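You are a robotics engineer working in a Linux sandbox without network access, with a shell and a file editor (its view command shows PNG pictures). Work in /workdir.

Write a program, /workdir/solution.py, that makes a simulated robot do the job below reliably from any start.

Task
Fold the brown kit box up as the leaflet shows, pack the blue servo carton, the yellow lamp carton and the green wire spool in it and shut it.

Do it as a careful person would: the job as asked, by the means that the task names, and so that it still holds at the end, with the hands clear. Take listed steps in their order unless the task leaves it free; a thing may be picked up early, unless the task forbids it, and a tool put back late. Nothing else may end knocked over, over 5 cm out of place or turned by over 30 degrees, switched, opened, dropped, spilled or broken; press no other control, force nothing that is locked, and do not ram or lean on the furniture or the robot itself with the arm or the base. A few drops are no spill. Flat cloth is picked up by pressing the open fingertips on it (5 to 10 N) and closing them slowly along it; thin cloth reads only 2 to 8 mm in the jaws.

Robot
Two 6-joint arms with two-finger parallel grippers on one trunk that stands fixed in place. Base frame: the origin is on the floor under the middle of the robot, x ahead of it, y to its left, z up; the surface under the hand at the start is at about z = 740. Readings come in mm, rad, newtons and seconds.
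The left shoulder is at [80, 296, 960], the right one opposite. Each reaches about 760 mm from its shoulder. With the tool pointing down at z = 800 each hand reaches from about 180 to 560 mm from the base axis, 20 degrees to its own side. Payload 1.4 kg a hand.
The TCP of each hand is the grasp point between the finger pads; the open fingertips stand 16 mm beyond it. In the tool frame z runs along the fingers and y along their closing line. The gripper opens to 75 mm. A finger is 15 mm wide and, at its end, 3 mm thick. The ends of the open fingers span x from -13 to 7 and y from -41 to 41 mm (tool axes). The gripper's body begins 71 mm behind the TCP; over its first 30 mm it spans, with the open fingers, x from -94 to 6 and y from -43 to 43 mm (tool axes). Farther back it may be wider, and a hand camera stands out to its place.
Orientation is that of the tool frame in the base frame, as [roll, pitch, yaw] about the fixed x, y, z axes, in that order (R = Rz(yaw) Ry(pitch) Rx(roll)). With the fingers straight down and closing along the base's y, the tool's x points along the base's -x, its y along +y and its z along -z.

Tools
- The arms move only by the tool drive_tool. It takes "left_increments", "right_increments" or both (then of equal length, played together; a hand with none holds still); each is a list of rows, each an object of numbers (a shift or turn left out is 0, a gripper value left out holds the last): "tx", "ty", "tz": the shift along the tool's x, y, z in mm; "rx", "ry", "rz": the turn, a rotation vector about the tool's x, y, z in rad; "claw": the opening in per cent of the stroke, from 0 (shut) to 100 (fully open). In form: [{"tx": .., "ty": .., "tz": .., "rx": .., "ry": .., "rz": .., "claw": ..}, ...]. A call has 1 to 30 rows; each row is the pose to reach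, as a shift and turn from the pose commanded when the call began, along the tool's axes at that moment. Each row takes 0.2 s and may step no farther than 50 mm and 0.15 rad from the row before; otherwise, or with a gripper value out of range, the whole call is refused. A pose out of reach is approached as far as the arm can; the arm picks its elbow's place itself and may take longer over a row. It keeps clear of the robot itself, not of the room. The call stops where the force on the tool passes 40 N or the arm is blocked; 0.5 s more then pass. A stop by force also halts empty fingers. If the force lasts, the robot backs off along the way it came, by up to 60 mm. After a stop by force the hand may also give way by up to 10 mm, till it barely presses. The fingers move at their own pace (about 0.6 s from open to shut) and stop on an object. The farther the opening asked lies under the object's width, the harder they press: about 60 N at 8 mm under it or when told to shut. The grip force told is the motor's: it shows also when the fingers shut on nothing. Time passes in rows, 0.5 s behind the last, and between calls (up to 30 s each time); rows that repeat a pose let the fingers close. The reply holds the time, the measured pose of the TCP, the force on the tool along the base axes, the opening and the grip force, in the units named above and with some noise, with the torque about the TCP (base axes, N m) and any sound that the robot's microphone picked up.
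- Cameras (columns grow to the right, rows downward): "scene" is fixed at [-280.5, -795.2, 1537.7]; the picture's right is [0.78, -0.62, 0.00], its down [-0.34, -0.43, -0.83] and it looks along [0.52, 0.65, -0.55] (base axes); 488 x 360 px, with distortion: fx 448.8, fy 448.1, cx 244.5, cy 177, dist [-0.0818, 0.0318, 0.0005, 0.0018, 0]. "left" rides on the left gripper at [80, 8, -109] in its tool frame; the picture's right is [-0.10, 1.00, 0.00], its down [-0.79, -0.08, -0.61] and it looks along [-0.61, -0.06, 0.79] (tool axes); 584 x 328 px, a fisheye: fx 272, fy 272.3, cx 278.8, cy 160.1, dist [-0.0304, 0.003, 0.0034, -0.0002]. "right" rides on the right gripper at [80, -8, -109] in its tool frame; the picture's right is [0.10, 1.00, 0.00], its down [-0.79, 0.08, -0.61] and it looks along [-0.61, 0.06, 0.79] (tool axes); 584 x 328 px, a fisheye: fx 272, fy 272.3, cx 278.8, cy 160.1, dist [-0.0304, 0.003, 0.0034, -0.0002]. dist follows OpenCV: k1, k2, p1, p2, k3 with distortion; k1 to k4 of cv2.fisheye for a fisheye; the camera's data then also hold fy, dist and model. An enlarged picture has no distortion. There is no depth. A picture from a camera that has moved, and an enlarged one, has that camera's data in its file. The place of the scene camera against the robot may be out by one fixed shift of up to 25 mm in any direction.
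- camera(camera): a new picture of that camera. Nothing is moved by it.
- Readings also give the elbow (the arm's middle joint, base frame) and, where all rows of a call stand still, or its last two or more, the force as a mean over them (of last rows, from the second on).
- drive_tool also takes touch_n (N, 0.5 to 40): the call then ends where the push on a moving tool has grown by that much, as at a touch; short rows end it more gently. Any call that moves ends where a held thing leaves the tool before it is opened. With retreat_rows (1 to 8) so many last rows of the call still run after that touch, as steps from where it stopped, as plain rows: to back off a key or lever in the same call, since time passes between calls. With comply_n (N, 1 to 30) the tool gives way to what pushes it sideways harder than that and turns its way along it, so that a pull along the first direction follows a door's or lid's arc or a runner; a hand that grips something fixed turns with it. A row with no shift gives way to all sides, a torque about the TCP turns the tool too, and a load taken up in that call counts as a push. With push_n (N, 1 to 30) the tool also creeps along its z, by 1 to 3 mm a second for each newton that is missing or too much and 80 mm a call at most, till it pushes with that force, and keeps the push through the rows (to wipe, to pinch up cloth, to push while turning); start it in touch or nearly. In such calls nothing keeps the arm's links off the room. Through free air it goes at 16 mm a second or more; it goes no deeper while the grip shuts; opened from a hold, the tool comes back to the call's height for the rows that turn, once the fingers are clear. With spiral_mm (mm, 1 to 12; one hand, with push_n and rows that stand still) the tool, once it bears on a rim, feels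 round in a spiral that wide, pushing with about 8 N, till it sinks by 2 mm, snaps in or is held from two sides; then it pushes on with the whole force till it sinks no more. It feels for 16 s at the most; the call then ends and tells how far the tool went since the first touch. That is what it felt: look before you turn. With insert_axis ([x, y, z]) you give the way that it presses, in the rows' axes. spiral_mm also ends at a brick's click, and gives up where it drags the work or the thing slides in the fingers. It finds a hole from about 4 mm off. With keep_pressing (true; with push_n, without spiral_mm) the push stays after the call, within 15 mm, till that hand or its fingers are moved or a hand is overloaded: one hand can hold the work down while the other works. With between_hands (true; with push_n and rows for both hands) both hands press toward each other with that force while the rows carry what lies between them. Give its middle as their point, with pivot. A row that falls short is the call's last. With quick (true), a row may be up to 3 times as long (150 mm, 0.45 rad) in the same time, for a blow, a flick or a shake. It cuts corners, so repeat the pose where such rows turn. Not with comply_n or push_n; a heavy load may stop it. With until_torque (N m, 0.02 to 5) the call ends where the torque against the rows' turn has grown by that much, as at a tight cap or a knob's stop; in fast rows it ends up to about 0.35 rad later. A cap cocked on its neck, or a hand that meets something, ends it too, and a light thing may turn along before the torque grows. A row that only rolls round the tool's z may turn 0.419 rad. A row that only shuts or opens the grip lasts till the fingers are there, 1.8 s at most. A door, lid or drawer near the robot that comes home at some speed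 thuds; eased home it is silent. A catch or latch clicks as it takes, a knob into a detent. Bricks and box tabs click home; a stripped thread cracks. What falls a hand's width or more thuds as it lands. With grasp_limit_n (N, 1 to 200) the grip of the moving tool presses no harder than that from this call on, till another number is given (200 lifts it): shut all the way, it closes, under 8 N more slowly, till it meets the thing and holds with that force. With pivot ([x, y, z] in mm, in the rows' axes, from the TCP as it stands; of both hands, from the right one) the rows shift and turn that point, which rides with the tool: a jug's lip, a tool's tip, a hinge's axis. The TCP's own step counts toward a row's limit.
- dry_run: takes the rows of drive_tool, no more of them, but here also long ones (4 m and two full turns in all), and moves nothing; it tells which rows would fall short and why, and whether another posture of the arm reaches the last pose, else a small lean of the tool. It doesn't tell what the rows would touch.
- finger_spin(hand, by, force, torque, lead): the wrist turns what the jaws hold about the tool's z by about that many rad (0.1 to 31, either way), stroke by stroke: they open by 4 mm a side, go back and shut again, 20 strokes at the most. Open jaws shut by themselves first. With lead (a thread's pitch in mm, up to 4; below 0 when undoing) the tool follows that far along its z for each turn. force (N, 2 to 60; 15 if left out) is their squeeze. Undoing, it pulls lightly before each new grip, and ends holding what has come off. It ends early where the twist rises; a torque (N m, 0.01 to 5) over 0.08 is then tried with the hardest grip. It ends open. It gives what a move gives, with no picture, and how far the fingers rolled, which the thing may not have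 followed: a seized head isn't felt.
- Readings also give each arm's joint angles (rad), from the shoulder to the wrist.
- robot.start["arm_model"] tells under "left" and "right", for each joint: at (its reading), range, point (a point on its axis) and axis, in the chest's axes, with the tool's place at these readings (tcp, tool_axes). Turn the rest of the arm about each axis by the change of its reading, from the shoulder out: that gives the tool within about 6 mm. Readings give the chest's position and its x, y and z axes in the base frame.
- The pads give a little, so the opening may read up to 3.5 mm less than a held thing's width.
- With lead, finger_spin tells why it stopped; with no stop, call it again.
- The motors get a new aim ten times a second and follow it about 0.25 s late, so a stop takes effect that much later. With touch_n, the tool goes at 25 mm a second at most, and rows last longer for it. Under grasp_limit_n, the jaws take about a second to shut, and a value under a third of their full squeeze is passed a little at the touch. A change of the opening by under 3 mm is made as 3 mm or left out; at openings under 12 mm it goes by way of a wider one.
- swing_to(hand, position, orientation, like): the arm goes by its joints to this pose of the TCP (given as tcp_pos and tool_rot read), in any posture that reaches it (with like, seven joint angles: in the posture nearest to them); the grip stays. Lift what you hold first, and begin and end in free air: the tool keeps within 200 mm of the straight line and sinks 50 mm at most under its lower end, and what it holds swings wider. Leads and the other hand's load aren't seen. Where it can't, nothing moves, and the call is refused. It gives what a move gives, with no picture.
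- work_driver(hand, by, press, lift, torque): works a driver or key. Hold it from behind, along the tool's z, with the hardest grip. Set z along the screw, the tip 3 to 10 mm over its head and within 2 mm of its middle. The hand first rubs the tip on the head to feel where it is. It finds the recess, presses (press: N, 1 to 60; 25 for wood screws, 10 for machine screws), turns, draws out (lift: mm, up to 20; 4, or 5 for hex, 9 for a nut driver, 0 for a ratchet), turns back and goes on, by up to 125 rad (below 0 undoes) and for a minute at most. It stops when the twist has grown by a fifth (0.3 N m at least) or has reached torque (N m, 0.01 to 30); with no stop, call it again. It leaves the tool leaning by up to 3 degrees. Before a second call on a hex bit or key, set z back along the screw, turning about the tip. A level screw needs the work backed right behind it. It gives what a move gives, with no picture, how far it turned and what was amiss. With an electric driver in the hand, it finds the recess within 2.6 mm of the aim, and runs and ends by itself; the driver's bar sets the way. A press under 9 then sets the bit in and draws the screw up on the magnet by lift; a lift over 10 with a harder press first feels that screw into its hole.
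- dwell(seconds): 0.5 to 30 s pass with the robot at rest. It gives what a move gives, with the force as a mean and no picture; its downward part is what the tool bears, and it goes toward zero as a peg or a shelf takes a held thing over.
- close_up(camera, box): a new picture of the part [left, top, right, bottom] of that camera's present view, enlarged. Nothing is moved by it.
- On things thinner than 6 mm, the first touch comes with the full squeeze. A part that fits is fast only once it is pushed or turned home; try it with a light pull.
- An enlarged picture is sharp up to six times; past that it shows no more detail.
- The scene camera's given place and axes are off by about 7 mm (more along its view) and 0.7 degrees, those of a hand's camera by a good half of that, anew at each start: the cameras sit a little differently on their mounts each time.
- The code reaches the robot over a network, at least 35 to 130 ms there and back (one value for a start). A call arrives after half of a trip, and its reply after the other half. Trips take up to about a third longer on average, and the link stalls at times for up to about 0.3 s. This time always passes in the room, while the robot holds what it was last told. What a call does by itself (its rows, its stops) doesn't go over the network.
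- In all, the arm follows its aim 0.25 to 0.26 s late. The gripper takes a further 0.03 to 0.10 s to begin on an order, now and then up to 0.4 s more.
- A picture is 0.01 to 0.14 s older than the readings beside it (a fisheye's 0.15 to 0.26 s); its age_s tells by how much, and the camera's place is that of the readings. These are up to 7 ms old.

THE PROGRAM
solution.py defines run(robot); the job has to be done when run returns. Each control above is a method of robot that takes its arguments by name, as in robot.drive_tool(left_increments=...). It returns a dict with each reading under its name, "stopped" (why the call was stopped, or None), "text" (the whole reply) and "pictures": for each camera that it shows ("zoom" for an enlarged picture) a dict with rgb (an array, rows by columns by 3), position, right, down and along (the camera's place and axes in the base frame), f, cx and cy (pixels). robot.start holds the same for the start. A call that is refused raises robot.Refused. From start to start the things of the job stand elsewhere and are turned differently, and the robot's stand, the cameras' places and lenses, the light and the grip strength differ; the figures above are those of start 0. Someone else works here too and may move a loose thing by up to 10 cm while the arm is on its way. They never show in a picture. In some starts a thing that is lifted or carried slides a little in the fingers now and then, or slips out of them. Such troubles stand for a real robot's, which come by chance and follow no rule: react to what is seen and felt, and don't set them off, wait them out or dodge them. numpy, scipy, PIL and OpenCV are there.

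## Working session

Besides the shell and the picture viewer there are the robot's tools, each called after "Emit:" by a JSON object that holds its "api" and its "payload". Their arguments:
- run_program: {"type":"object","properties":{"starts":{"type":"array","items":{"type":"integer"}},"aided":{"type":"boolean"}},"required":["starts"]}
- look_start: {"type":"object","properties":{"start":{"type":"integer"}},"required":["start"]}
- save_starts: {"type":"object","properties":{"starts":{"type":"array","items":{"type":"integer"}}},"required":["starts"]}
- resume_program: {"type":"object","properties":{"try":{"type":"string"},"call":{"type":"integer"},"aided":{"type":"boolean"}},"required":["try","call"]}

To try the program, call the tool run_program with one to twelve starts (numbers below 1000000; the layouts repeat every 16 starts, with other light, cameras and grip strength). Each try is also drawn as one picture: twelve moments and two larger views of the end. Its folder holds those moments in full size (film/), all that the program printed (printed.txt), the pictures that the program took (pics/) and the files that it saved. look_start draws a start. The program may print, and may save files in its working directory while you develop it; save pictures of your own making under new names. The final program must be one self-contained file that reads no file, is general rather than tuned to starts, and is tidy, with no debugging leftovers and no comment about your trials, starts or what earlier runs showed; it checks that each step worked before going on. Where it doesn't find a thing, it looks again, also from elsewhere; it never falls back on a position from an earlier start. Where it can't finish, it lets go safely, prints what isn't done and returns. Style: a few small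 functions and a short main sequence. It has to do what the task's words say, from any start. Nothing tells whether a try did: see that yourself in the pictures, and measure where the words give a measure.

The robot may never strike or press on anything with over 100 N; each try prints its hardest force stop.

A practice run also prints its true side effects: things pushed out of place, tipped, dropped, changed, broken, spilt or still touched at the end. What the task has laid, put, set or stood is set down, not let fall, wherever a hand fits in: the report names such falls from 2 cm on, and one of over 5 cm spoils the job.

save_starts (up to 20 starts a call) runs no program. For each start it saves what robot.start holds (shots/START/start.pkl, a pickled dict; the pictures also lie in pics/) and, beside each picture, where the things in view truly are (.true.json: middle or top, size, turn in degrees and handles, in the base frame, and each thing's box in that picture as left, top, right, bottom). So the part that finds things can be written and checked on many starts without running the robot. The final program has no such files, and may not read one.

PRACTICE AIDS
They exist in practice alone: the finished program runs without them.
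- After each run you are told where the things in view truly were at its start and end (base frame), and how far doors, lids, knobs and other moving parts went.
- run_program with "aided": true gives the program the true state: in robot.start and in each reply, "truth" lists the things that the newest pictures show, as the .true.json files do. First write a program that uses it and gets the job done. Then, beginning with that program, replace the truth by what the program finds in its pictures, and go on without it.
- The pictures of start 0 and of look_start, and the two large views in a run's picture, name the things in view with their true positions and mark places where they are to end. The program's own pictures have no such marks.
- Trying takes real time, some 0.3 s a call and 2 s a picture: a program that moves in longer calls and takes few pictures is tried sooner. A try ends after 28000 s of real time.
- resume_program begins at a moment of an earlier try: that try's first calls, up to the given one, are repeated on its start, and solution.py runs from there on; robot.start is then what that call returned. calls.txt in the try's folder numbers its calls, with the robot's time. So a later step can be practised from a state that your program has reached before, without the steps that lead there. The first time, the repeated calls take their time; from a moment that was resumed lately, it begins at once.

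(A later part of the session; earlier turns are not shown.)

```bash
cd /workdir; for n in 0 1 3 4 6 7 9 11 12 13 14 15; do echo "== $n"; grep -E "^(MARK|TROUBLE|DONE|TRANSFER)" runs/071_start$n/dev.txt | cut -c1-150 | awk '/^MARK/{printf "%s@%s ",$2,$3; next}{print "\n  "$0}' | grep -v '^$' | head -40; echo; done
```

```text
== 0
surveyed@101.7 sides@403.3 pried@813.6 front@956.9 raised@1066.1 wings@1370.1 
  TRANSFER blue servo carton -2.14 ('left', np.int64(60), [[0.25, -0.02, -0.97], [-6.67, 0.25, 20.71]], '(450,-49,285)')
  TRANSFER yellow lamp carton -0.21 ('left', np.int64(60), [[0.15, -0.0, -0.99], [3.66, 0.12, 19.61]], '(374,-59,6)')
  TRANSFER green wire spool -0.76 ('left', np.int64(60), [[0.69, -0.19, -0.69], [-7.62, 2.06, 20.05]], '(379,-1,92)')
packed@1489.7 
  TROUBLE the work is out of reach
  TROUBLE the work is out of reach
  TROUBLE the work is out of reach
  TROUBLE the work is out of reach
  TROUBLE shutting the lid
end@1831.5 

== 1
surveyed@98.5 sides@408.7 pried@763.9 front@851.4 raised@966.7 
  TROUBLE no free way for the left hand
wings@1333.3 
  TRANSFER blue servo carton -1.26 ('left', np.int64(60), [[0.18, 0.07, -0.98], [-4.28, -0.62, 21.73]], '(440,-41,26)')
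  TRANSFER blue servo carton -inf None
  TRANSFER blue servo carton -5.46 ('right', np.int64(60), [[0.51, 0.22, -0.83], [-12.17, -1.98, 22.6]], '(404,-426,53)')
  TRANSFER blue servo carton -1.13 ('left', np.int64(60), [[0.26, -0.01, -0.97], [-2.13, 0.08, 20.74]], '(441,-42,10)')
  TRANSFER blue servo carton -inf None
  TRANSFER blue servo carton -6.67 ('right', np.int64(175), [[0.58, 0.15, -0.8], [-21.03, -1.49, 23.66]], '(363,-276,96)')
  TRANSFER blue servo carton -0.73 ('left', np.int64(60), [[0.29, 0.01, -0.96], [-2.32, -0.14, 20.49]], '(438,-43,295)')
  TRANSFER yellow lamp carton -0.63 ('left', np.int64(60), [[0.13, 0.15, -0.98], [-1.92, -1.53, 21.76]], '(359,-34,297)')
  TRANSFER green wire spool -0.77 ('left', np.int64(60), [[0.66, -0.29, -0.69], [-7.26, 3.11, 20.12]], '(404,9,88)')
  TRANSFER green wire spool -0.71 ('left', np.int64(60), [[0.68, -0.23, -0.69], [-7.5, 2.46, 20.42]], '(394,6,259)')
  TRANSFER green wire spool -0.05 ('left', np.int64(60), [[0.13, -0.66, -0.74], [-1.48, 7.34, 19.74]], '(400,6,78)')
packed@1623.4 
  DONE fw89 wt92 iw87 bw88 l94 lf86 rs90 rfe90 rbe89 rlw88 ls90 lfe90 lbe89 llw88
end@1686.7 

== 3
surveyed@98.4 sides@362.9 pried@805.4 front@957.7 raised@1071.0 wings@1470.5 
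  TRANSFER blue servo carton -1.39 ('left', np.int64(60), [[0.38, 0.01, -0.92], [-5.48, -0.19, 20.55]], '(438,-57,276)')
  TRANSFER yellow lamp carton -0.56 ('left', np.int64(60), [[0.39, -0.05, -0.92], [-2.96, 0.59, 19.46]], '(369,-37,299)')
  TRANSFER green wire spool 0.69 ('left', np.int64(60), [[0.05, -0.02, -1.0], [-1.44, 0.66, 20.19]], '(423,11,66)')
packed@1582.5 
  DONE fw89 wt94 iw84 bw88 l94 lf86 rs90 rfe90 rbe89 rlw88 ls90 lfe90 lbe89 llw88
end@1645.9 

== 4
surveyed@91.7 sides@332.5 
  TRANSFER green wire spool -1.8 ('left', np.int64(60), [[0.06, 0.21, -0.98], [-0.35, -1.14, 20.85]], '(570,179,66)')
  TRANSFER blue servo carton -2.16 ('left', np.int64(60), [[0.39, 0.03, -0.92], [-2.61, -0.17, 21.36]], '(545,60,337)')
  TRANSFER yellow lamp carton -3.44 ('right', np.int64(60), [[-0.58, 0.38, -0.72], [6.37, -4.05, 20.39]], '(616,-88,193)')
  TROUBLE the work is out of reach
  TRANSFER blue servo carton -1.94 ('left', np.int64(60), [[0.68, 0.03, -0.73], [2.16, -0.32, 20.24]], '(606,29,319)')
  TRANSFER green wire spool -1.27 ('left', np.int64(60), [[0.23, 0.35, -0.91], [-2.75, -4.22, 20.39]], '(627,195,327)')
  TRANSFER yellow lamp carton -1.79 ('right', np.int64(60), [[0.64, 0.1, -0.76], [-4.69, -1.2, 19.72]], '(613,-93,30)')
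  TROUBLE the work is out of reach
pried@1202.4 front@1352.9 
  TRANSFER blue servo carton -2.17 ('left', np.int64(60), [[0.55, 0.08, -0.83], [-8.67, -0.92, 20.27]], '(609,41,308)')
  TRANSFER yellow lamp carton -2.15 ('right', np.int64(60), [[0.62, 0.07, -0.78], [-25.13, -0.69, 19.55]], '(597,-92,21)')
raised@1555.2 wings@1858.8 
  TRANSFER blue servo carton -1.96 ('left', np.int64(60), [[0.5, 0.12, -0.86], [-16.23, -1.33, 20.48]], '(443,-62,344)')
  TRANSFER blue servo carton -1.72 ('left', np.int64(60), [[0.26, -0.11, -0.96], [-19.41, 1.54, 20.77]], '(447,-55,293)')
  TRANSFER yellow lamp carton -4.05 ('left', np.int64(60), [[0.41, -0.49, -0.77], [-14.42, 5.36, 21.53]], '(375,-49,316)')
  TRANSFER yellow lamp carton -2.53 ('right', np.int64(60), [[0.51, -0.34, -0.79], [-5.82, 3.99, 20.34]], '(368,-44,313)')
  TRANSFER yellow lamp carton -3.96 ('right', np.int64(60), [[0.49, -0.26, -0.84], [-7.34, 3.18, 21.6]], '(372,-39,318)')
  TRANSFER yellow lamp carton -4.14 ('right', np.int64(60), [[0.57, -0.23, -0.79], [-10.73, 2.89, 23.35]], '(368,-38,303)')
  TRANSFER yellow lamp carton -4.4 ('right', np.int64(60), [[0.47, -0.19, -0.87], [-26.35, 2.39, 21.23]], '(378,-40,304)')
  TRANSFER green wire spool 0.32 ('left', np.int64(60), [[0.5, 0.19, -0.85], [-5.81, -2.13, 21.04]], '(385,-2,302)')
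  TRANSFER green wire spool 0.88 ('left', np.int64(60), [[0.04, -0.0, -1.0], [-1.37, 0.4, 20.33]], '(385,3,315)')
  TRANSFER green wire spool 0.87 ('left', np.int64(60), [[0.06, 0.02, -1.0], [-1.41, -0.74, 20.43]], '(392,1,325)')
  TRANSFER green wire spool 0.91 ('left', np.int64(60), [[-0.01, 0.03, -1.0], [0.92, 0.29, 20.65]], '(404,3,78)')
  TRANSFER green wire spool 0.95 ('left', np.int64(60), [[-0.01, 0.0, -1.0], [0.3, 0.98, 20.15]], '(394,7,246)')
  TRANSFER green wire spool 0.93 ('left', np.int64(60), [[0.02, 0.0, -1.0], [-1.03, 0.53, 20.3]], '(397,3,264)')
  TRANSFER green wire spool 0.92 ('left', np.int64(60), [[0.01, 0.02, -1.0], [0.6, 0.51, 20.19]], '(389,9,52)')
  TRANSFER green wire spool 0.96 ('left', np.int64(60), [[-0.02, -0.03, -1.0], [0.71, 1.08, 20.09]], '(396,9,68)')
  TRANSFER green wire spool 0.94 ('left', np.int64(60), [[-0.0, -0.01, -1.0], [0.99, 0.29, 20.21]], '(382,-2,252)')
  TRANSFER green wire spool 0.96 ('left', np.int64(60), [[-0.01, -0.0, -1.0], [0.39, 0.97, 20.12]], '(386,7,276)')
  TROUBLE packing the green wire spool
end@2179.2 

== 6
surveyed@105.9 
  TRANSFER green wire spool 0.94 ('left', np.int64(60), [[0.0, -0.01, -1.0], [0.5, 0.99, 20.24]], '(395,445,95)')
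sides@379.6 
  TRANSFER blue servo carton 0.36 ('left', np.int64(60), [[0.33, 0.04, -0.94], [-4.43, -0.51, 20.64]], '(558,324,340)')
pried@997.5 front@1111.6 raised@1254.8 wings@1623.7 
  TRANSFER blue servo carton -3.85 ('left', np.int64(175), [[0.74, 0.12, -0.66], [-24.07, -1.02, 23.71]], '(437,-53,283)')
  TRANSFER blue servo carton -inf None
  TRANSFER blue servo carton -inf None
  TRANSFER yellow lamp carton 0.81 ('left', np.int64(60), [[-0.08, 0.0, -1.0], [0.74, -0.02, 19.39]], '(513,395,115)')
  TRANSFER blue servo carton -inf None
  TRANSFER blue servo carton -inf None
  TROUBLE the blue servo carton is out of reach
  TRANSFER blue servo carton -inf None
  TRANSFER blue servo carton -inf None
  TROUBLE the blue servo carton is out of reach
  TRANSFER blue servo carton -inf None
  TRANSFER blue servo carton -inf None
  TROUBLE the blue servo carton is out of reach
  TRANSFER blue servo carton -inf None
  TRANSFER blue servo carton -inf None
  TROUBLE the blue servo carton is out of reach
  TRANSFER blue servo carton -inf None
  TRANSFER blue servo carton -inf None
  TROUBLE the blue servo carton is out of reach
  TROUBLE packing the blue servo carton
end@1747.5 

== 7
surveyed@101.8 sides@312.6 pried@661.5 front@821.3 raised@1051.0 wings@1351.0 
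  TRANSFER blue servo carton -1.23 ('left', np.int64(60), [[0.37, -0.04, -0.93], [-1.32, 0.4, 21.28]], '(440,-61,274)')
  TRANSFER yellow lamp carton -0.39 ('left', np.int64(60), [[0.2, 0.03, -0.98], [-6.17, -0.29, 19.79]], '(369,-37,308)')
  TRANSFER green wire spool -0.76 ('left', np.int64(60), [[0.13, -0.71, -0.69], [-1.44, 7.76, 19.51]], '(408,-2,86)')
packed@1467.5 
  DONE fw89 wt90 iw90 bw87 l94 lf86 rs89 rfe90 rbe89 rlw88 ls90 lfe90 lbe89 llw88
end@1527.2 

== 9
surveyed@101.0 sides@416.4 pried@777.1 front@940.6 raised@1055.3 wings@1335.7 
  TRANSFER blue servo carton -1.6 ('left', np.int64(60), [[0.19, -0.03, -0.98], [0.66, 0.32, 20.8]], '(441,-48,303)')
  TRANSFER blue servo carton -1.8 ('left', np.int64(60), [[0.2, -0.04, -0.98], [-6.39, 0.42, 21.01]], '(447,-46,292)')
  TRANSFER yellow lamp carton -1.22 ('left', np.int64(60), [[0.35, -0.13, -0.93], [-12.12, 1.1, 22.89]], '(367,-38,319)')
  TRANSFER green wire spool 0.4 ('left', np.int64(60), [[0.09, -0.38, -0.92], [-1.11, 4.74, 20.66]], '(414,7,123)')
packed@1491.9 
  DONE fw90 wt81 iw98 bw88 l93 lf86 rs89 rfe90 rbe90 rlw88 ls89 lfe90 lbe90 llw88
end@1557.3 

== 11
surveyed@103.5 sides@675.9 pried@1237.7 front@1388.3 raised@1497.0 wings@1803.0 
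  TRANSFER blue servo carton -1.11 ('left', np.int64(60), [[0.37, -0.0, -0.93], [-5.51, 0.02, 20.47]], '(441,-48,309)')
  TRANSFER yellow lamp carton -0.04 ('left', np.int64(60), [[-0.2, -0.09, -0.98], [4.63, 0.84, 20.98]], '(360,-40,115)')
  TRANSFER green wire spool -0.53 ('left', np.int64(60), [[0.71, 0.11, -0.69], [-7.84, -1.07, 21.17]], '(404,6,263)')
packed@1937.0 
  DONE fw89 wt91 iw88 bw87 l94 lf86 rs90 rfe90 rbe89 rlw88 ls90 lfe90 lbe89 llw88
end@2001.5 

== 12
surveyed@102.3 
  TRANSFER green wire spool 0.98 ('left', np.int64(60), [[-0.01, -0.01, -1.0], [0.58, 0.94, 20.09]], '(378,372,120)')
sides@473.7 pried@951.8 front@1059.0 raised@1186.1 wings@1489.8 
  TRANSFER blue servo carton -3.87 ('left', np.int64(110), [[0.4, -0.25, -0.88], [-10.0, 2.64, 23.62]], '(441,-49,284)')
  TRANSFER blue servo carton -inf None
  TRANSFER blue servo carton -3.14 ('right', np.int64(60), [[-0.37, 0.07, -0.93], [3.29, -0.49, 21.5]], '(405,-291,298)')
  TRANSFER blue servo carton -1.25 ('right', np.int64(60), [[0.06, 0.04, -1.0], [2.14, -0.1, 20.69]], '(440,-49,292)')
  TRANSFER yellow lamp carton -0.43 ('left', np.int64(60), [[0.3, -0.05, -0.95], [-12.24, 0.46, 20.26]], '(369,-41,299)')
  TRANSFER yellow lamp carton -1.03 ('left', np.int64(60), [[0.5, 0.02, -0.87], [-7.64, -0.18, 20.08]], '(369,-46,322)')
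  TRANSFER green wire spool 0.9 ('left', np.int64(60), [[0.04, -0.02, -1.0], [-1.4, 0.17, 20.56]], '(397,9,100)')
packed@1688.9 
  DONE fw89 wt83 iw96 bw87 l94 lf86 rs90 rfe90 rbe89 rlw88 ls89 lfe90 lbe90 llw88
end@1751.6 

== 13
surveyed@95.5 
  TRANSFER blue servo carton -0.39 ('left', np.int64(60), [[0.72, 0.02, -0.7], [-9.89, -0.08, 20.97]], '(645,249,19)')
  TRANSFER green wire spool -1.9 ('right', np.int64(60), [[-0.01, 0.05, -1.0], [1.04, -0.76, 20.88]], '(573,-174,260)')
  TRANSFER yellow lamp carton -1.14 ('left', np.int64(60), [[0.48, 0.08, -0.87], [-16.28, -0.84, 20.63]], '(543,223,306)')
sides@489.9 
  TRANSFER green wire spool -0.67 ('right', np.int64(60), [[0.29, -0.32, -0.9], [-3.5, 3.9, 20.38]], '(566,-278,116)')
pried@1073.2 pried@1222.5 front@1333.5 raised@1560.3 wings@1760.6 
  TRANSFER yellow lamp carton -1.3 ('left', np.int64(60), [[0.2, 0.0, -0.98], [-4.51, -0.16, 19.86]], '(542,203,313)')
  TRANSFER green wire spool -0.62 ('right', np.int64(60), [[-0.0, -0.01, -1.0], [-0.89, -0.35, 20.09]], '(575,-261,292)')
  TRANSFER blue servo carton -1.47 ('left', np.int64(60), [[0.5, -0.29, -0.82], [-3.63, 2.88, 24.48]], '(639,247,13)')
  TROUBLE the work is out of reach
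end@1895.3 

== 14
surveyed@104.9 
  TRANSFER blue servo carton 0.25 ('left', np.int64(60), [[0.39, -0.01, -0.92], [-5.74, 0.14, 20.61]], '(557,429,3)')
  TROUBLE the work is out of reach
  TROUBLE the work is out of reach
  TROUBLE the work is out of reach
  TROUBLE the work is out of reach
  TROUBLE the work is out of reach
  TROUBLE folding the right side
end@166.3 

== 15
surveyed@103.4 
  TRANSFER yellow lamp carton 0.76 ('left', np.int64(60), [[-0.11, -0.01, -0.99], [-0.54, 0.09, 19.66]], '(405,398,21)')
  TRANSFER green wire spool 0.67 ('left', np.int64(60), [[-0.04, 0.02, -1.0], [1.39, -0.4, 20.41]], '(513,432,101)')
  TRANSFER blue servo carton -0.5 ('left', np.int64(60), [[0.66, -0.11, -0.75], [-12.96, 1.18, 20.17]], '(620,391,65)')
  TROUBLE the work is out of reach
sides@528.4 pried@853.5 front@971.4 raised@1179.0 wings@1483.7 
  TRANSFER blue servo carton -2.85 ('left', np.int64(60), [[0.69, 0.24, -0.68], [-8.42, -2.54, 20.77]], '(446,-50,273)')
  TRANSFER blue servo carton -4.21 ('left', np.int64(110), [[0.5, 0.14, -0.86], [-21.56, -2.02, 24.65]], '(440,-66,348)')
  TRANSFER blue servo carton -1.73 ('left', np.int64(60), [[0.31, 0.33, -0.89], [-11.09, -3.52, 24.75]], '(445,-57,292)')
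  TRANSFER blue servo carton -inf None
  TRANSFER blue servo carton -2.39 ('right', np.int64(60), [[-0.39, -0.01, -0.92], [7.81, 0.19, 21.82]], '(315,-269,324)')
  TRANSFER blue servo carton -1.13 ('left', np.int64(60), [[0.46, 0.06, -0.89], [-7.33, -0.62, 21.33]], '(443,-59,277)')
  TRANSFER blue servo carton -0.82 ('left', np.int64(60), [[0.34, 0.08, -0.94], [-11.77, -0.82, 21.76]], '(446,-61,285)')
  TRANSFER blue servo carton -inf None
  TRANSFER blue servo carton -2.6 ('right', np.int64(60), [[0.16, -0.03, -0.99], [2.06, 0.26, 21.05]], '(339,-317,133)')
  TRANSFER blue servo carton -1.33 ('left', np.int64(60), [[0.4, 0.08, -0.91], [-9.56, -0.8, 21.5]], '(448,-60,283)')
  TRANSFER blue servo carton -inf None
  TRANSFER blue servo carton -2.33 ('right', np.int64(60), [[-0.13, -0.0, -0.99], [-0.54, 0.12, 20.79]], '(306,-238,319)')
  TRANSFER blue servo carton -0.65 ('right', np.int64(60), [[0.39, 0.14, -0.91], [-1.99, -1.35, 33.39]], '(451,-62,318)')
  TROUBLE packing the blue servo carton
end@1705.7 
```

```bash
cd /workdir; cat dev/p5_survey.py
```

```text
# ---------------------------------------------------------------- surveying the table

# Points on the leaflet's sheet, across and up from the middle of its foot: its brown drawings, and paper between them.
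LEAFLET_LEAN = frame(rotation=rot(X, 62))
DRAWINGS = [(u, v, 0) for u in (-150, -50, 51, 152) for v in (222, 140)] + [(u, 52, 0) for u in (-150, -24, 128)]
PAPER = [(u, v, 0) for u in (-150, -100, -50, 0, 50, 100, 150) for v in (182, 97)] + [(u, 52, 0) for u in (-91, 45, 75, 185)] + [
    (u, v, 0) for u in (-201, 201) for v in (30, 170, 250)] + [(u, 270, 0) for u in (60, 110, 160)]
ITEMS = {"blue servo carton": (60, 42, 22), "yellow lamp carton": (70, 36, 20), "green wire spool": (46, 46, 22)}
CELLS = np.stack([*np.mgrid[100:900:8, -720:720:8], np.full((100, 180), TABLE_Z)], -1)
MIDDLE = level(450, 0, 0, TABLE_Z)
WAYS = (rot(Z, np.arange(0, 360, 15)) @ X)[:, :2].T


def seek(rig, name, find, views):
    """What a function finds in the views; where it finds nothing, the hands look where it last was, then all over the table."""
    for attempt, hand in enumerate(rig.hands * 7):
        found = find(views)
        if found is not None:
            return found
        if name in rig.things and attempt < 4:
            poses, _ = viewpoints(hand, rig.things[name].pose[None, :3, 3], 230, 380, 30)
        else:
            poses, _ = viewpoints(hand, apply(MIDDLE, rig.random.uniform((-150, -350, 0), (200, 350, 0), (1, 3))), 330, 520, 40)
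        poses = poses[(poses[:, 2, 3] > 1030) | ("leaflet" in rig.things)]
        if len(poses):
            hand.travel(poses[(poses @ hand.mount)[:20, 2, 2].argmin()], 75)
            views.append(hand.view())
    raise Trouble(f"the {name} is nowhere to be seen")


def find_leaflet(rig, views, around, spread):
    points, weights = apply(LEAFLET_LEAN, DRAWINGS + PAPER), np.r_[[1.0] * len(DRAWINGS), [-len(DRAWINGS) / len(PAPER)] * len(PAPER)]
    pose = seek(rig, "leaflet", lambda views: locate(rig, views, points, weights, around, spread), views)
    rig.things["leaflet"] = Block(pose @ LEAFLET_LEAN, (-213, 0, -100), (213, 300, 3))
    return pose


def outline(name, size, share=1.0):
    """Points round an item's foot, in a frame under its middle; a share narrows the spool."""
    ring = rot(Z, np.arange(0, 360, 9)) @ X
    return (share * ring if "spool" in name else np.clip(1.5 * ring, -1, 1)) * size / 2


def patch_reach(view, colour, point):
    """How far the patch of a colour round a point reaches in all directions, or nan where an arm or the picture's rim cuts it off."""
    _, labels = cv2.connectedComponents(cv2.dilate(view.colours[colour].astype(np.uint8), np.ones((5, 5), np.uint8)))
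    near = view.read(labels, point + np.c_[(*grid(*[np.arange(-36, 37, 3)] * 2), np.zeros(625))])
    pixels = np.argwhere(np.isin(labels, np.flatnonzero(np.bincount(near, near > 0) > 20)) & view.colours[colour])[:, ::-1]
    if len(pixels) < 60:
        return np.full(WAYS.shape[1], np.nan)
    x, y = pixels[(pixels @ WAYS).argmax(0)].T
    return np.where(cv2.erode(view.clear, np.ones((3, 3), np.uint8))[y, x], (pixels @ WAYS).max(0), np.nan)


def fit_item(rig, name, size, spot, patches):
    """The misfit in mm and the place of an item of this size near a spot, from views with the reach of its patch."""
    foot = outline(name, size, 0.83)
    rims = np.vstack([foot + Z, foot + size * Z])

    def misfit(poses):
        return np.mean([scale * np.nanmean(abs((view.pixels(apply(poses, rims)) @ WAYS).max(-2) - reach), -1) for scale, view, reach in patches], 0)

    pose = search(rig, lambda poses: -misfit(poses), level(*spot[:2], 0, TABLE_Z + CARD / 2), (30, 30, 90), 1000)
    return misfit(pose) + (size[2] != ITEMS[name][2]), Block(pose, -size * (0.5, 0.5, 0), size * (0.5, 0.5, 1))


def find_item(rig, name, views):
    """An item as it lies, flat or on its side; None where the views do not show it."""
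    colour, cells = name.split()[0], CELLS + 12 * Z
    votes = sum(view.read(view.colours[colour], cells) for view in views) / (sum(view.shows(cells) for view in views) + 0.2 * len(views))
    votes, sizes = cv2.blur(votes, (7, 7)), np.array(ITEMS[name])[[[0, 1, 2], [0, 2, 1]]][:1 + ("carton" in name)]
    for _ in range(3):
        spot = cells.reshape(-1, 3)[votes.argmax()]
        votes[norm(cells - spot, axis=-1) < 90] = 0
        patches = [(norm(view.camera[:3, 3] - spot) / view.picture["f"], view, patch_reach(view, colour, spot)) for view in views]
        patches = sorted((patch for patch in patches if np.isnan(patch[2]).sum() < 9), key=lambda patch: patch[0] + np.isnan(patch[2]).mean())[:2]
        if patches:
            misfit, block = min((fit_item(rig, name, size, spot, patches) for size in sizes), key=lambda fit: fit[0])
            print('item', name, len(patches), where(block.pose), block.high[2], misfit.round(1), np.isnan(patches[0][2]).sum(), TRUE.get(name))
            if misfit < 5.5:
                return block
    return None


def table_edge(rig, views):
    """A frame on the table's near edge, with x across the table, from where the views show the dark floor."""
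    cells = CELLS[::2, 30:-30:2].reshape(-1, 3)
    votes = np.sign(sum(view.read(2.0 * np.any(list(view.colours.values()), 0) - 1, cells) for view in views))
    return search(rig, lambda poses: (apply(inv(poses), cells)[..., 0] > 0) @ votes, level(250, 0, 0, TABLE_Z), (350, 0, 80), 600)


def far_apart(hand, count):
    """Poses with a good view of the blank, in postures that differ as much as they can."""
    box = hand.rig.box
    poses, q = viewpoints(hand, apply(box.pose, surface(box, 40)), 220, 340, 55)
    told = np.array([np.linalg.slogdet(information(hand.sight(pose), box)[-6:, -6:] + np.eye(6) / 100)[1] for pose in poses[:200]])
    good = np.argsort(-told)[:max(count, len(told) // 3)]
    chosen = list(good[:1])
    while len(chosen) < min(count, len(good)):
        chosen.append(good[norm(q[good, None] - q[chosen], axis=-1).min(1).argmax()])
    return poses[sorted(chosen, key=lambda n: q[n, 5])]


def shoot_blank(hand):
    """Views of the blank from several postures, each with the arm's reading; the camera's mount is fitted on the way."""
    shots, share = [], 0
    hand.other.park()
    for pose in far_apart(hand, 7):
        hand.travel(pose, 75)
        shots.append((hand, hand.reading(), hand.view()))
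        log_view(hand, shots[-1][2], None)
        if share < 0.74:
            fingers = hand.rig.robot.close_up(camera=hand.side, box=[170, 90, 380, 300])["pictures"]["zoom"]
            hand.mount, share = max((hand.mount, share), fit_mount(fingers, hand.mount, hand.opening()), key=lambda fit: fit[1])
    return shots


def fit_blank(view, pose, loose):
    """Fit the flat blank near a pose, and the camera, to a view; None if that fails."""
    fit = None if pose is None else fit_box(view, Box(pose), np.r_[loose[:3], [0.01] * len(CREASES), loose[3:]])
    return fit if fit and fit.beats(70, 2) else None


def adjust(rig, sightings):
    """Fit the arms' errors and the blank's pose to the cameras' poses as seen from the blank; gives each view's misfit."""
    def residual(x):
        for hand, own in zip(rig.hands, x[4:].reshape(2, 9)):
            hand.chain.correct(np.radians(own[:6]), own[6:], x[3])
        blank, errors = rig.box.pose @ level(*x[:3]), []
        for hand, reading, fit in sightings:
            off = log6(inv(fit.camera) @ fit.box.pose @ inv(blank) @ hand.pose(reading) @ hand.mount)
            doubt = np.linalg.cholesky(fit.covariance[-6:, -6:] + np.diag(np.square(CAMERA_DOUBT)))
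            errors.append(np.linalg.solve(doubt, np.r_[off[:3], np.degrees(off[3:])]))
        return np.ravel(errors)

    spread = np.r_[60, 60, 20, 1, [0.3, 0.3, 0.3, 3, 3, 3, 3, 3, 3] * 2]
    x = 0 * spread
    for scale in (15, 5, 2.5):
        x = robust_fit(residual, x, spread, scale, 3, 1)[0]
    misfits = norm(residual(x * spread).reshape(-1, 6), axis=1)
    rig.box = rig.box.at(rig.box.pose @ level(*(x * spread)[:3]))
    print('adjust', len(sightings), where(rig.box.pose), (x * spread)[3:], misfits)
    return misfits


def learn_offsets(rig, shots):
    """Calibrate both arms from their shots; True if enough of these then agree."""
    for slack in (1, 0.4):
        sightings = []
        for hand, reading, view in shots:
            view.camera = hand.pose(reading) @ hand.mount
            pose = locate_box(rig, [view], rig.box, (120, 120, 30)) if slack == 1 else rig.box.pose
            fit = fit_blank(view, pose, np.r_[0.01, 0.01, 0.01, slack * np.array([25, 25, 25, 5, 5, 5])])
            sightings += [(hand, reading, fit)] * bool(fit)
        misfits = adjust(rig, sightings) if sightings else []
    agreeing = [hand for (hand, *_), misfit in zip(sightings, misfits) if misfit < 6]
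    return all(agreeing.count(hand) >= 5 for hand in rig.hands)


def calibrate(rig):
    """Learn the readings' errors from views of the flat blank; gives these views."""
    for _ in range(3):
        shots = [shot for hand in rig.hands for shot in shoot_blank(hand)]
        agreed = learn_offsets(rig, shots)
        for hand in rig.hands:
            hand.goal = hand.pose()
        if agreed:
            return [view for *_, view in shots]
    raise Trouble("the hands cannot be calibrated")


def survey(rig):
    """Find the blank and the leaflet, calibrate the arms, and find the table's edge and the items."""
    picture = rig.robot.start["pictures"]["scene"]
    scene = View(picture, camera_pose(picture), np.vstack([hand.balls() for hand in rig.hands]), table_grey(picture["rgb"]))
    views = [scene, *(hand.view() for hand in rig.hands)]
    rig.box = Box(seek(rig, "box", lambda views: locate_box(rig, views, Box(MIDDLE), (300, 400, 180)), views))
    fit = fit_blank(scene, locate_box(rig, [scene], rig.box, (120, 120, 30)), (20, 20, 2, 12, 12, 12, 0.7, 0.7, 0.7))
    if fit:
        rig.box, scene.camera = fit.box, fit.camera
    leaflet = find_leaflet(rig, [scene], MIDDLE @ level(100, 0, 0), (450, 650, 180))
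    print('first', leaflet[:2, 3], yaw_of(leaflet).round(), rig.box.pose[:2, 3], yaw_of(rig.box.pose).round())
    views = calibrate(rig)
    leaflet = find_leaflet(rig, views, leaflet, (130, 130, 20))
    print('leaflet', leaflet[:2, 3], yaw_of(leaflet).round())
    for name in ITEMS:
        rig.things[name] = seek(rig, name, lambda views: find_item(rig, name, views), views)
    rig.edge = table_edge(rig, views)
```

```bash
cd /workdir; cat dev/p4_hand.py dev/p3_box.py
```

```text
# ---------------------------------------------------------------- the hands

FURNITURE = {"table": Block(np.eye(4), (-2000, -2000, 0), (2000, 2000, TABLE_Z)),
             "shelf": Block(np.eye(4), (-200, -445, 805), (185, 445, 885)),
             "trunk": Block(np.eye(4), (-200, -110, 0), (80, 110, 805)),
             "left post": Block(np.eye(4), (10, 250, 885), (115, 350, 1000)),
             "right post": Block(np.eye(4), (10, -350, 885), (115, -250, 1000))}


class Trouble(Exception):
    """A move did not work, or cannot be done as things stand."""


class Stage(NamedTuple):
    """A moment in a hand's work: the box's state, the tool's pose or a choice of poses, its opening and its push."""
    box: Box
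    pose: np.ndarray
    width: float = 0
    force: np.ndarray = np.zeros(3)


class Work(NamedTuple):
    """A choice of paths for a hand: their stages for a given box, what the fingers may touch, and each path's cost."""
    stages_for: Callable
    touched: list
    cost: np.ndarray

    def path(self, box, n):
        return [stage._replace(pose=stage.pose[n]) for stage in self.stages_for(box)]


def linger(rows, count):
    return rows + rows[-1:] * count


class Hand:
    """One arm. Poses are true poses in the base frame; the readings' errors are calibrated out."""

    STIFFNESS = np.array([80.0, 80.0, 80.0, 10.0, 10.0, 10.0])
    FLEX = np.array([0, 0.0005, 0.002, 0.008, 0.008, 0])
    FRICTION = np.array([0.003, 0.006, 0.004, 0.003, 0.003, 0.004])
    MOST_YIELD = 0.29

    def __init__(self, rig, side):
        start = rig.robot.start
        self.rig, self.side, self.nominal, self.chain = rig, side, Chain(start, side), Chain(start, side)
        self.lead, self.load = np.zeros((2, 6))
        self.command = self.reading()
        self.goal, self.width, self.unsure = self.pose(), self.opening(), True
        self.mount = inv(self.reading()) @ camera_pose(start["pictures"][side])
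        self.lens = start["pictures"][side]
        self.grey = table_grey(self.lens["rgb"])

    @property
    def other(self):
        return self.rig.hands[self.side == "left"]

    def pointing(self, position, tilt, roll):
        """The pose in which the fingers point down and, by the tilt, away from the arm's base."""
        away = np.asarray(position)[..., :2] - self.chain.base
        heading = np.degrees(np.arctan2(away[..., 1], away[..., 0]))
        return frame(position, rot(Z, heading) @ rot(Y, 180 - tilt) @ rot(Z, roll))

    def reading(self):
        rotation = Rotation.from_euler("xyz", self.rig.reply[self.side + "_tool_rot"])
        return frame(self.rig.reply[self.side + "_tcp_pos"], rotation.as_matrix())

    def opening(self):
        return self.rig.reply[self.side + "_gripper_width"]

    def balls(self, pose=None):
        return self.chain.balls(self.goal if pose is None else pose, self.width)

    def torque(self):
        """What the joints press with, from how far they trail their command."""
        lag = self.nominal.solve(self.command)[0] - self.nominal.solve(self.reading())[0]
        return self.STIFFNESS * (lag - np.clip(lag, -0.008, 0.008))

    def pose(self, reading=None):
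        """The true pose now, or for an earlier reading in free air."""
        reading, torque = (self.reading(), self.torque()) if reading is None else (reading, 0)
        q = self.nominal.solve(reading)[0]
        return self.chain.pose(q + self.FLEX * (self.chain.gravity(q) - torque)) @ inv(self.nominal.pose(q)) @ reading

    def command_for(self, pose):
        q = self.chain.solve(pose)[0]
        aim = q - self.FLEX * (self.chain.gravity(q) - self.load) + self.lead + self.load / self.STIFFNESS
        return self.nominal.pose(aim) @ inv(self.chain.pose(q)) @ pose

    def plan(self, pose, width=None, force=(0, 0, 0), point=(0, 0, TIP_Z), step=20.0):
        """Commands and openings that lead to a pose in which the tool's point presses with a force.

        Each joint is led by what its friction holds it back, and by what it yields under the force."""
        width = self.width if width is None else width
        q, end = self.chain.solve(self.goal)[0], self.chain.solve(pose)[0]
        J = self.chain.jacobian(end)
        load = J.T @ np.r_[force, np.cross(pose[:3, :3] @ point, force)] / 1000
        load /= max(1, norm(J[3:] @ (load / self.STIFFNESS)) / self.MOST_YIELD)
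        d, give = log6(inv(self.goal) @ pose), J @ ((load - self.load) / self.STIFFNESS)
        count = int(max((norm(d[:3]) + norm(give[:3])) / step, (norm(d[3:]) + norm(give[3:])) / min(0.125, step * 0.008),
                        abs(width - self.width) / 40)) + 1
        start, rows = (self.goal, self.load, self.width), []
        for k in np.arange(1, count + 1) / count:
            self.goal = start[0] @ exp6(d * k)
            self.load, self.width = start[1] + k * (load - start[1]), start[2] + k * (width - start[2])
            last, q = q, self.chain.solve(self.goal)[0]
            self.lead = np.clip(self.lead + 2 * (q - last), -self.FRICTION, self.FRICTION)
            rows.append((self.command_for(self.goal), self.width))
        return rows

    def increments(self, rows):
        steps = [[*log6(inv(self.command) @ command), np.clip(width / 0.75, 0, 100)] for command, width in rows]
        self.command = rows[-1][0]
        return {self.side + "_increments": [dict(zip(("tx", "ty", "tz", "rx", "ry", "rz", "claw"), map(float, s))) for s in steps]}

    def drive(self, rows, grip=200, others=()):
        """Play the rows, along with those of the other hand; False where the robot stopped them."""
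        count = max(len(rows), len(others))
        jobs = [(hand, own + own[-1:] * (count - len(own))) for hand, own in ((self, rows), (self.other, others)) if own]
        for k in range(0, count, 30):
            call = {key: value for hand, own in jobs for key, value in hand.increments(own[k:k + 30]).items()}
            self.rig.ask("drive_tool", **call, grasp_limit_n=grip)
            cut = [hand for hand, _ in jobs if self.rig.reply["stopped"] or f"{hand.side} hand out of reach" in self.rig.reply["text"]]
            for hand in cut:
                hand.command, hand.load, hand.unsure = hand.reading(), np.zeros(6), True
                hand.goal = hand.pose()
            if cut:
                return False
        return True

    def shortfall(self, point):
        """The force that would take the tool's point the rest of the way to its goal."""
        J = self.chain.jacobian(self.chain.solve(self.goal)[0])
        J = J[:3] + np.cross(J[3:].T, self.goal[:3, :3] @ point).T
        return np.linalg.solve(J / self.STIFFNESS @ J.T / 1000, apply(self.goal, point) - apply(self.pose(), point))

    def move(self, *poses, grip=200, **how):
        return self.drive([row for pose in poses for row in self.plan(pose, **how)], grip)

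    def swing(self, pose):
        """Go through free air by the joints; this also makes the commanded pose known."""
        self.goal, self.unsure, (self.lead, self.load) = pose, False, np.zeros((2, 6))
        self.command = self.command_for(pose)
        self.rig.ask("swing_to", hand=self.side, position=self.command[:3, 3].tolist(),
                     orientation=Rotation.from_matrix(self.command[:3, :3]).as_euler("xyz").tolist())

    def clearance(self, poses, width, box, touched=()):
        """Least distance to the box and the other things; the fingers may touch the named ones."""
        balls, blocks = self.chain.balls(poses, width)[..., :-Chain.UPPER_BALLS, :], {**box.blocks(), **self.rig.things}
        near = distances(blocks.values(), balls[..., :3])
        near[..., :Chain.FINGER_BALLS, [name in touched for name in blocks]] = np.inf
        return (near.min(-1) - balls[..., 3]).min(-1)

    def shortlist(self, stages, touched, cost, least=-np.inf, margin=6):
        """The paths through the stages that this arm can follow, best first, and their ease: 1 is easy, 0 is at a limit.

        Their ease less their cost is above the least."""
        q, room = self.chain.solve(np.stack([stage.pose for stage in stages], 1))
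        ease = np.minimum(np.minimum(room / 0.3, (2.55 - q[..., 2]) / 0.4).min(-1), 1)
        ease[abs(np.diff(q, axis=1)).max((1, 2)) > 2] = 0
        order = np.argsort(cost - ease + self.rig.random.uniform(0, 0.1, len(ease)))
        floor = np.maximum(0, least + cost)
        order, found = order[(ease > floor)[order]], np.zeros(0, int)
        while len(order) and len(found) < 150:
            some, order = order[:200], order[200:]
            for box, poses, width, force in stages:
                if not len(some):
                    break
                ease[some] = np.minimum(ease[some], self.clearance(poses[some], width, box, touched) / margin)
                some = some[(ease > floor)[some] & ((force[2] > -8) | (self.rig.inland(poses[some, :3, 3]) > 45))]
            found = np.r_[found, some]
        found = found[np.argsort((cost - ease)[found])]
        return found, ease[found]

    def route(self, pose, width):
        """Poses along a way by the joints that keeps clear of everything; two bends in it are tried here and there."""
        start, end = self.chain.solve(self.goal)[0], self.chain.solve(pose)[0]
        avoid, random = self.other.balls(), self.rig.random
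        bends, best = np.linspace(start, end, 5)[[1, 3]], (np.inf, None)
        for trial in range(300):
            tried = bends + (trial > 0) * random.normal(0, random.choice((0.05, 0.15, 0.35)), (2, 6)) * random.permutation((trial % 2, 1))[:, None]
            stops = [start, *np.clip(tried, self.chain.low + 0.08, self.chain.high - 0.08), end]
            T = np.concatenate([[self.goal], *map(self.chain.sweep, stops, stops[1:])])
            free = np.minimum(self.clearance(T, width, self.rig.box), gap(self.chain.balls(T, width), avoid) - 20)
            steps = np.arange(len(T))
            lack = np.minimum(25, np.minimum(free[0] + 2 * steps, free[-1] + 2 * steps[::-1]) - 4) - free
            if lack.clip(0).sum() + len(T) / 2 < best[0]:
                bends, best = tried, (lack.clip(0).sum() + len(T) / 2, lack.max(), [*T[1:-1], pose])
            if best[1] <= 0:
                break
        return best[2] if best[1] < 15 else None

    def travel(self, pose, width=None, first=False):
        """Go to a pose by a free way. An idle other hand makes room for that, unless this one has to go first."""
        for step in (37, 37, 20, 10):
            width = self.width if width is None else width
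            way = self.route(pose, width)
            if way is None and not first and not self.other.load.any():
                self.other.park(True)
            elif way and self.move(*way, width=width, step=step):
                return self.swing(pose) if self.unsure else None
        raise Trouble(f"no free way for the {self.side} hand")

    def park(self, first=False):
        homes = self.pointing(np.array([(250, 400, 1000), (250, 320, 1010), (270, 240, 1020)]) * (1, -self.chain.sign, 1), 0, 0)
        home = homes[self.clearance(homes, 75, self.rig.box).clip(max=35).argmax()]
        if norm(log6(inv(self.goal) @ home)) > 1:
            self.travel(home, first=first)

    def let_go(self):
        """If the hand is low enough to be at something, open it a little and draw it back along its fingers."""
        self.command, self.load, self.unsure = self.reading(), np.zeros(6), True
        self.goal, self.width = self.pose(), self.opening()
        if self.goal[2, 3] < TABLE_Z + 170:
            self.drive(linger(self.plan(self.goal, min(self.width + 20, 75)), 2))
            self.move(frame(25 * Z) @ self.goal @ frame(-65 * Z))

    def sight(self, pose):
        return Sight(self.lens, pose @ self.mount, np.vstack([self.balls(pose), self.other.balls()]))

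    def view(self):
        self.rig.ask("dwell", seconds=0.5)
        picture, pose = self.rig.robot.camera(camera=self.side)["pictures"][self.side], self.pose()
        return View(picture, pose @ self.mount, np.vstack([self.balls(pose), self.other.balls()]), self.grey)


class Rig:
    """The robot, its last readings, and what is known of the box, the table and the things on it."""

    def __init__(self, robot):
        self.robot, self.reply, self.random = robot, robot.start, np.random.default_rng(0)
        self.box, self.doubt, self.locked = Box(np.eye(4)), dict.fromkeys(CREASES, 0.0), {}
        self.things, self.edge, self.clicks, self.packed = dict(FURNITURE), np.eye(4), 0, set()
        self.hands = [Hand(self, "left"), Hand(self, "right")]

    def ask(self, control, **arguments):
        self.reply = getattr(self.robot, control)(**arguments)
        self.clicks += self.reply["text"].count("click")

    def inland(self, points):
        """How far beyond the table's near edge the points lie."""
        return apply(inv(self.edge), points)[..., 0]


# ---------------------------------------------------------------- the box

CARD = 3.0


def strip(*half):
    """A panel that is symmetric about the blank's long axis, from its right half."""
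    return [*half, *[(-x, y) for x, y in half[::-1]]]


# Name: parent, a point on the crease, the way from the crease into the flat panel, outline. The box frame lies
# under the middle of the base, with x toward the right side and y toward the lid.
PANELS = {
    "base": (None, (0, 0), (1, 0), strip((91.5, -81.5), (91.5, 81.5))),
    "front wall": ("base", (0, -81.5), (0, -1), strip((92.2, -129.5), (92.2, -81.5))),
    "wall top": ("front wall", (0, -129.5), (0, -1), strip((88.6, -136.4), (89, -129.5))),
    "inner wall": ("wall top", (0, -136.4), (0, -1),
                   strip((33, -182.1), (35, -185.2), (65, -185.2), (67, -182.1), (85.9, -182.1), (88.6, -136.4))),
    "back wall": ("base", (0, 81.5), (0, 1), strip((91.4, 81.5), (91.4, 130))),
    "lid": ("back wall", (0, 130), (0, 1), strip((87.4, 130), (87.4, 282.8))),
    "lid flap": ("lid", (0, 282.8), (0, 1), strip((82, 282.8), (70.4, 322.7))),
}
for word, s in (("right", 1), ("left", -1)):
    for name, parent, crease, way, outline in (
            ("side", "base", (91.5, 0), (1, 0), [(91.5, -78.4), (139.5, -78.4), (139.5, 78.4), (91.5, 78.4)]),
            ("front ear", word + " side", (116, -78.4), (0, -1),
             [(95.1, -137.8), (127.6, -137.8), (137.6, -117.7), (137.6, -78.4), (95.1, -78.4)]),
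            ("back ear", word + " side", (116, 78.4), (0, 1),
             [(94.8, 78.4), (137.5, 78.4), (137.5, 114.1), (127.4, 134.2), (94.8, 134.2)]),
            ("lid wing", "lid", (87.4, 220), (1, 0), [(87.4, 136.1), (95.3, 138.5), (103.7, 144.2), (112.4, 154.4), (120.4, 167.4),
                                                      (126.8, 180.8), (126.8, 260.8), (87.4, 276.2)])):
        PANELS[f"{word} {name}"] = (parent, (s * crease[0], crease[1]), (s * way[0], way[1]), [(s * x, y) for x, y in outline[::s]])


def crease_frame(name):
    """A panel's frame in the flat blank: x from its crease into it, y along the crease, z out of its inner face."""
    _, point, way, _ = PANELS[name]
    return frame((*point, CARD / 2), np.c_[(*way, 0), np.cross(Z, (*way, 0)), Z])


CREASES = list(PANELS)[1:]
JOINTS = {name: (inv(crease_frame(parent)) if parent else np.eye(4)) @ crease_frame(name) for name, (parent, *_) in PANELS.items()}
OUTLINES = {name: apply(inv(crease_frame(name)), [(x, y, CARD / 2) for x, y in PANELS[name][3]]) for name in PANELS}
BOUNDS = {name: (points.min(0) - CARD / 2 * Z, points.max(0) + CARD / 2 * Z) for name, points in OUTLINES.items()}


class Box:
    """Where the box stands and how far each crease is folded, in degrees."""

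    def __init__(self, pose, angles=None):
        self.pose, self.angles = pose, {**dict.fromkeys(PANELS, 0.0), **(angles or {})}

    def folded(self, angles):
        return Box(self.pose, {**self.angles, **angles})

    def at(self, pose):
        return Box(pose, self.angles)

    def changed(self, change):
        """The box shifted along its x and y, turned, and with each crease folded further."""
        return Box(self.pose @ level(*change[:3]),
                   {name: self.angles[name] + more for name, more in zip(CREASES, change[3:])})

    @cached_property
    def frames(self):
        frames, turns = {None: self.pose}, frame(rotation=rot(-Y, [self.angles[name] for name in PANELS]))
        for (name, (parent, *_)), turn in zip(PANELS.items(), turns):
            frames[name] = frames[parent] @ JOINTS[name] @ turn
        return {name: frames[name] for name in PANELS}

    def frame(self, name, angle=None):
        """A panel's frame in the base frame; with an angle, as if its own crease were folded that far."""
        return self.frames[name] if angle is None else self.frames[name] @ frame(rotation=rot(-Y, angle - self.angles[name]))

    def blocks(self):
        return {name: Block(pose, *BOUNDS[name]) for name, pose in self.frames.items()}
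```

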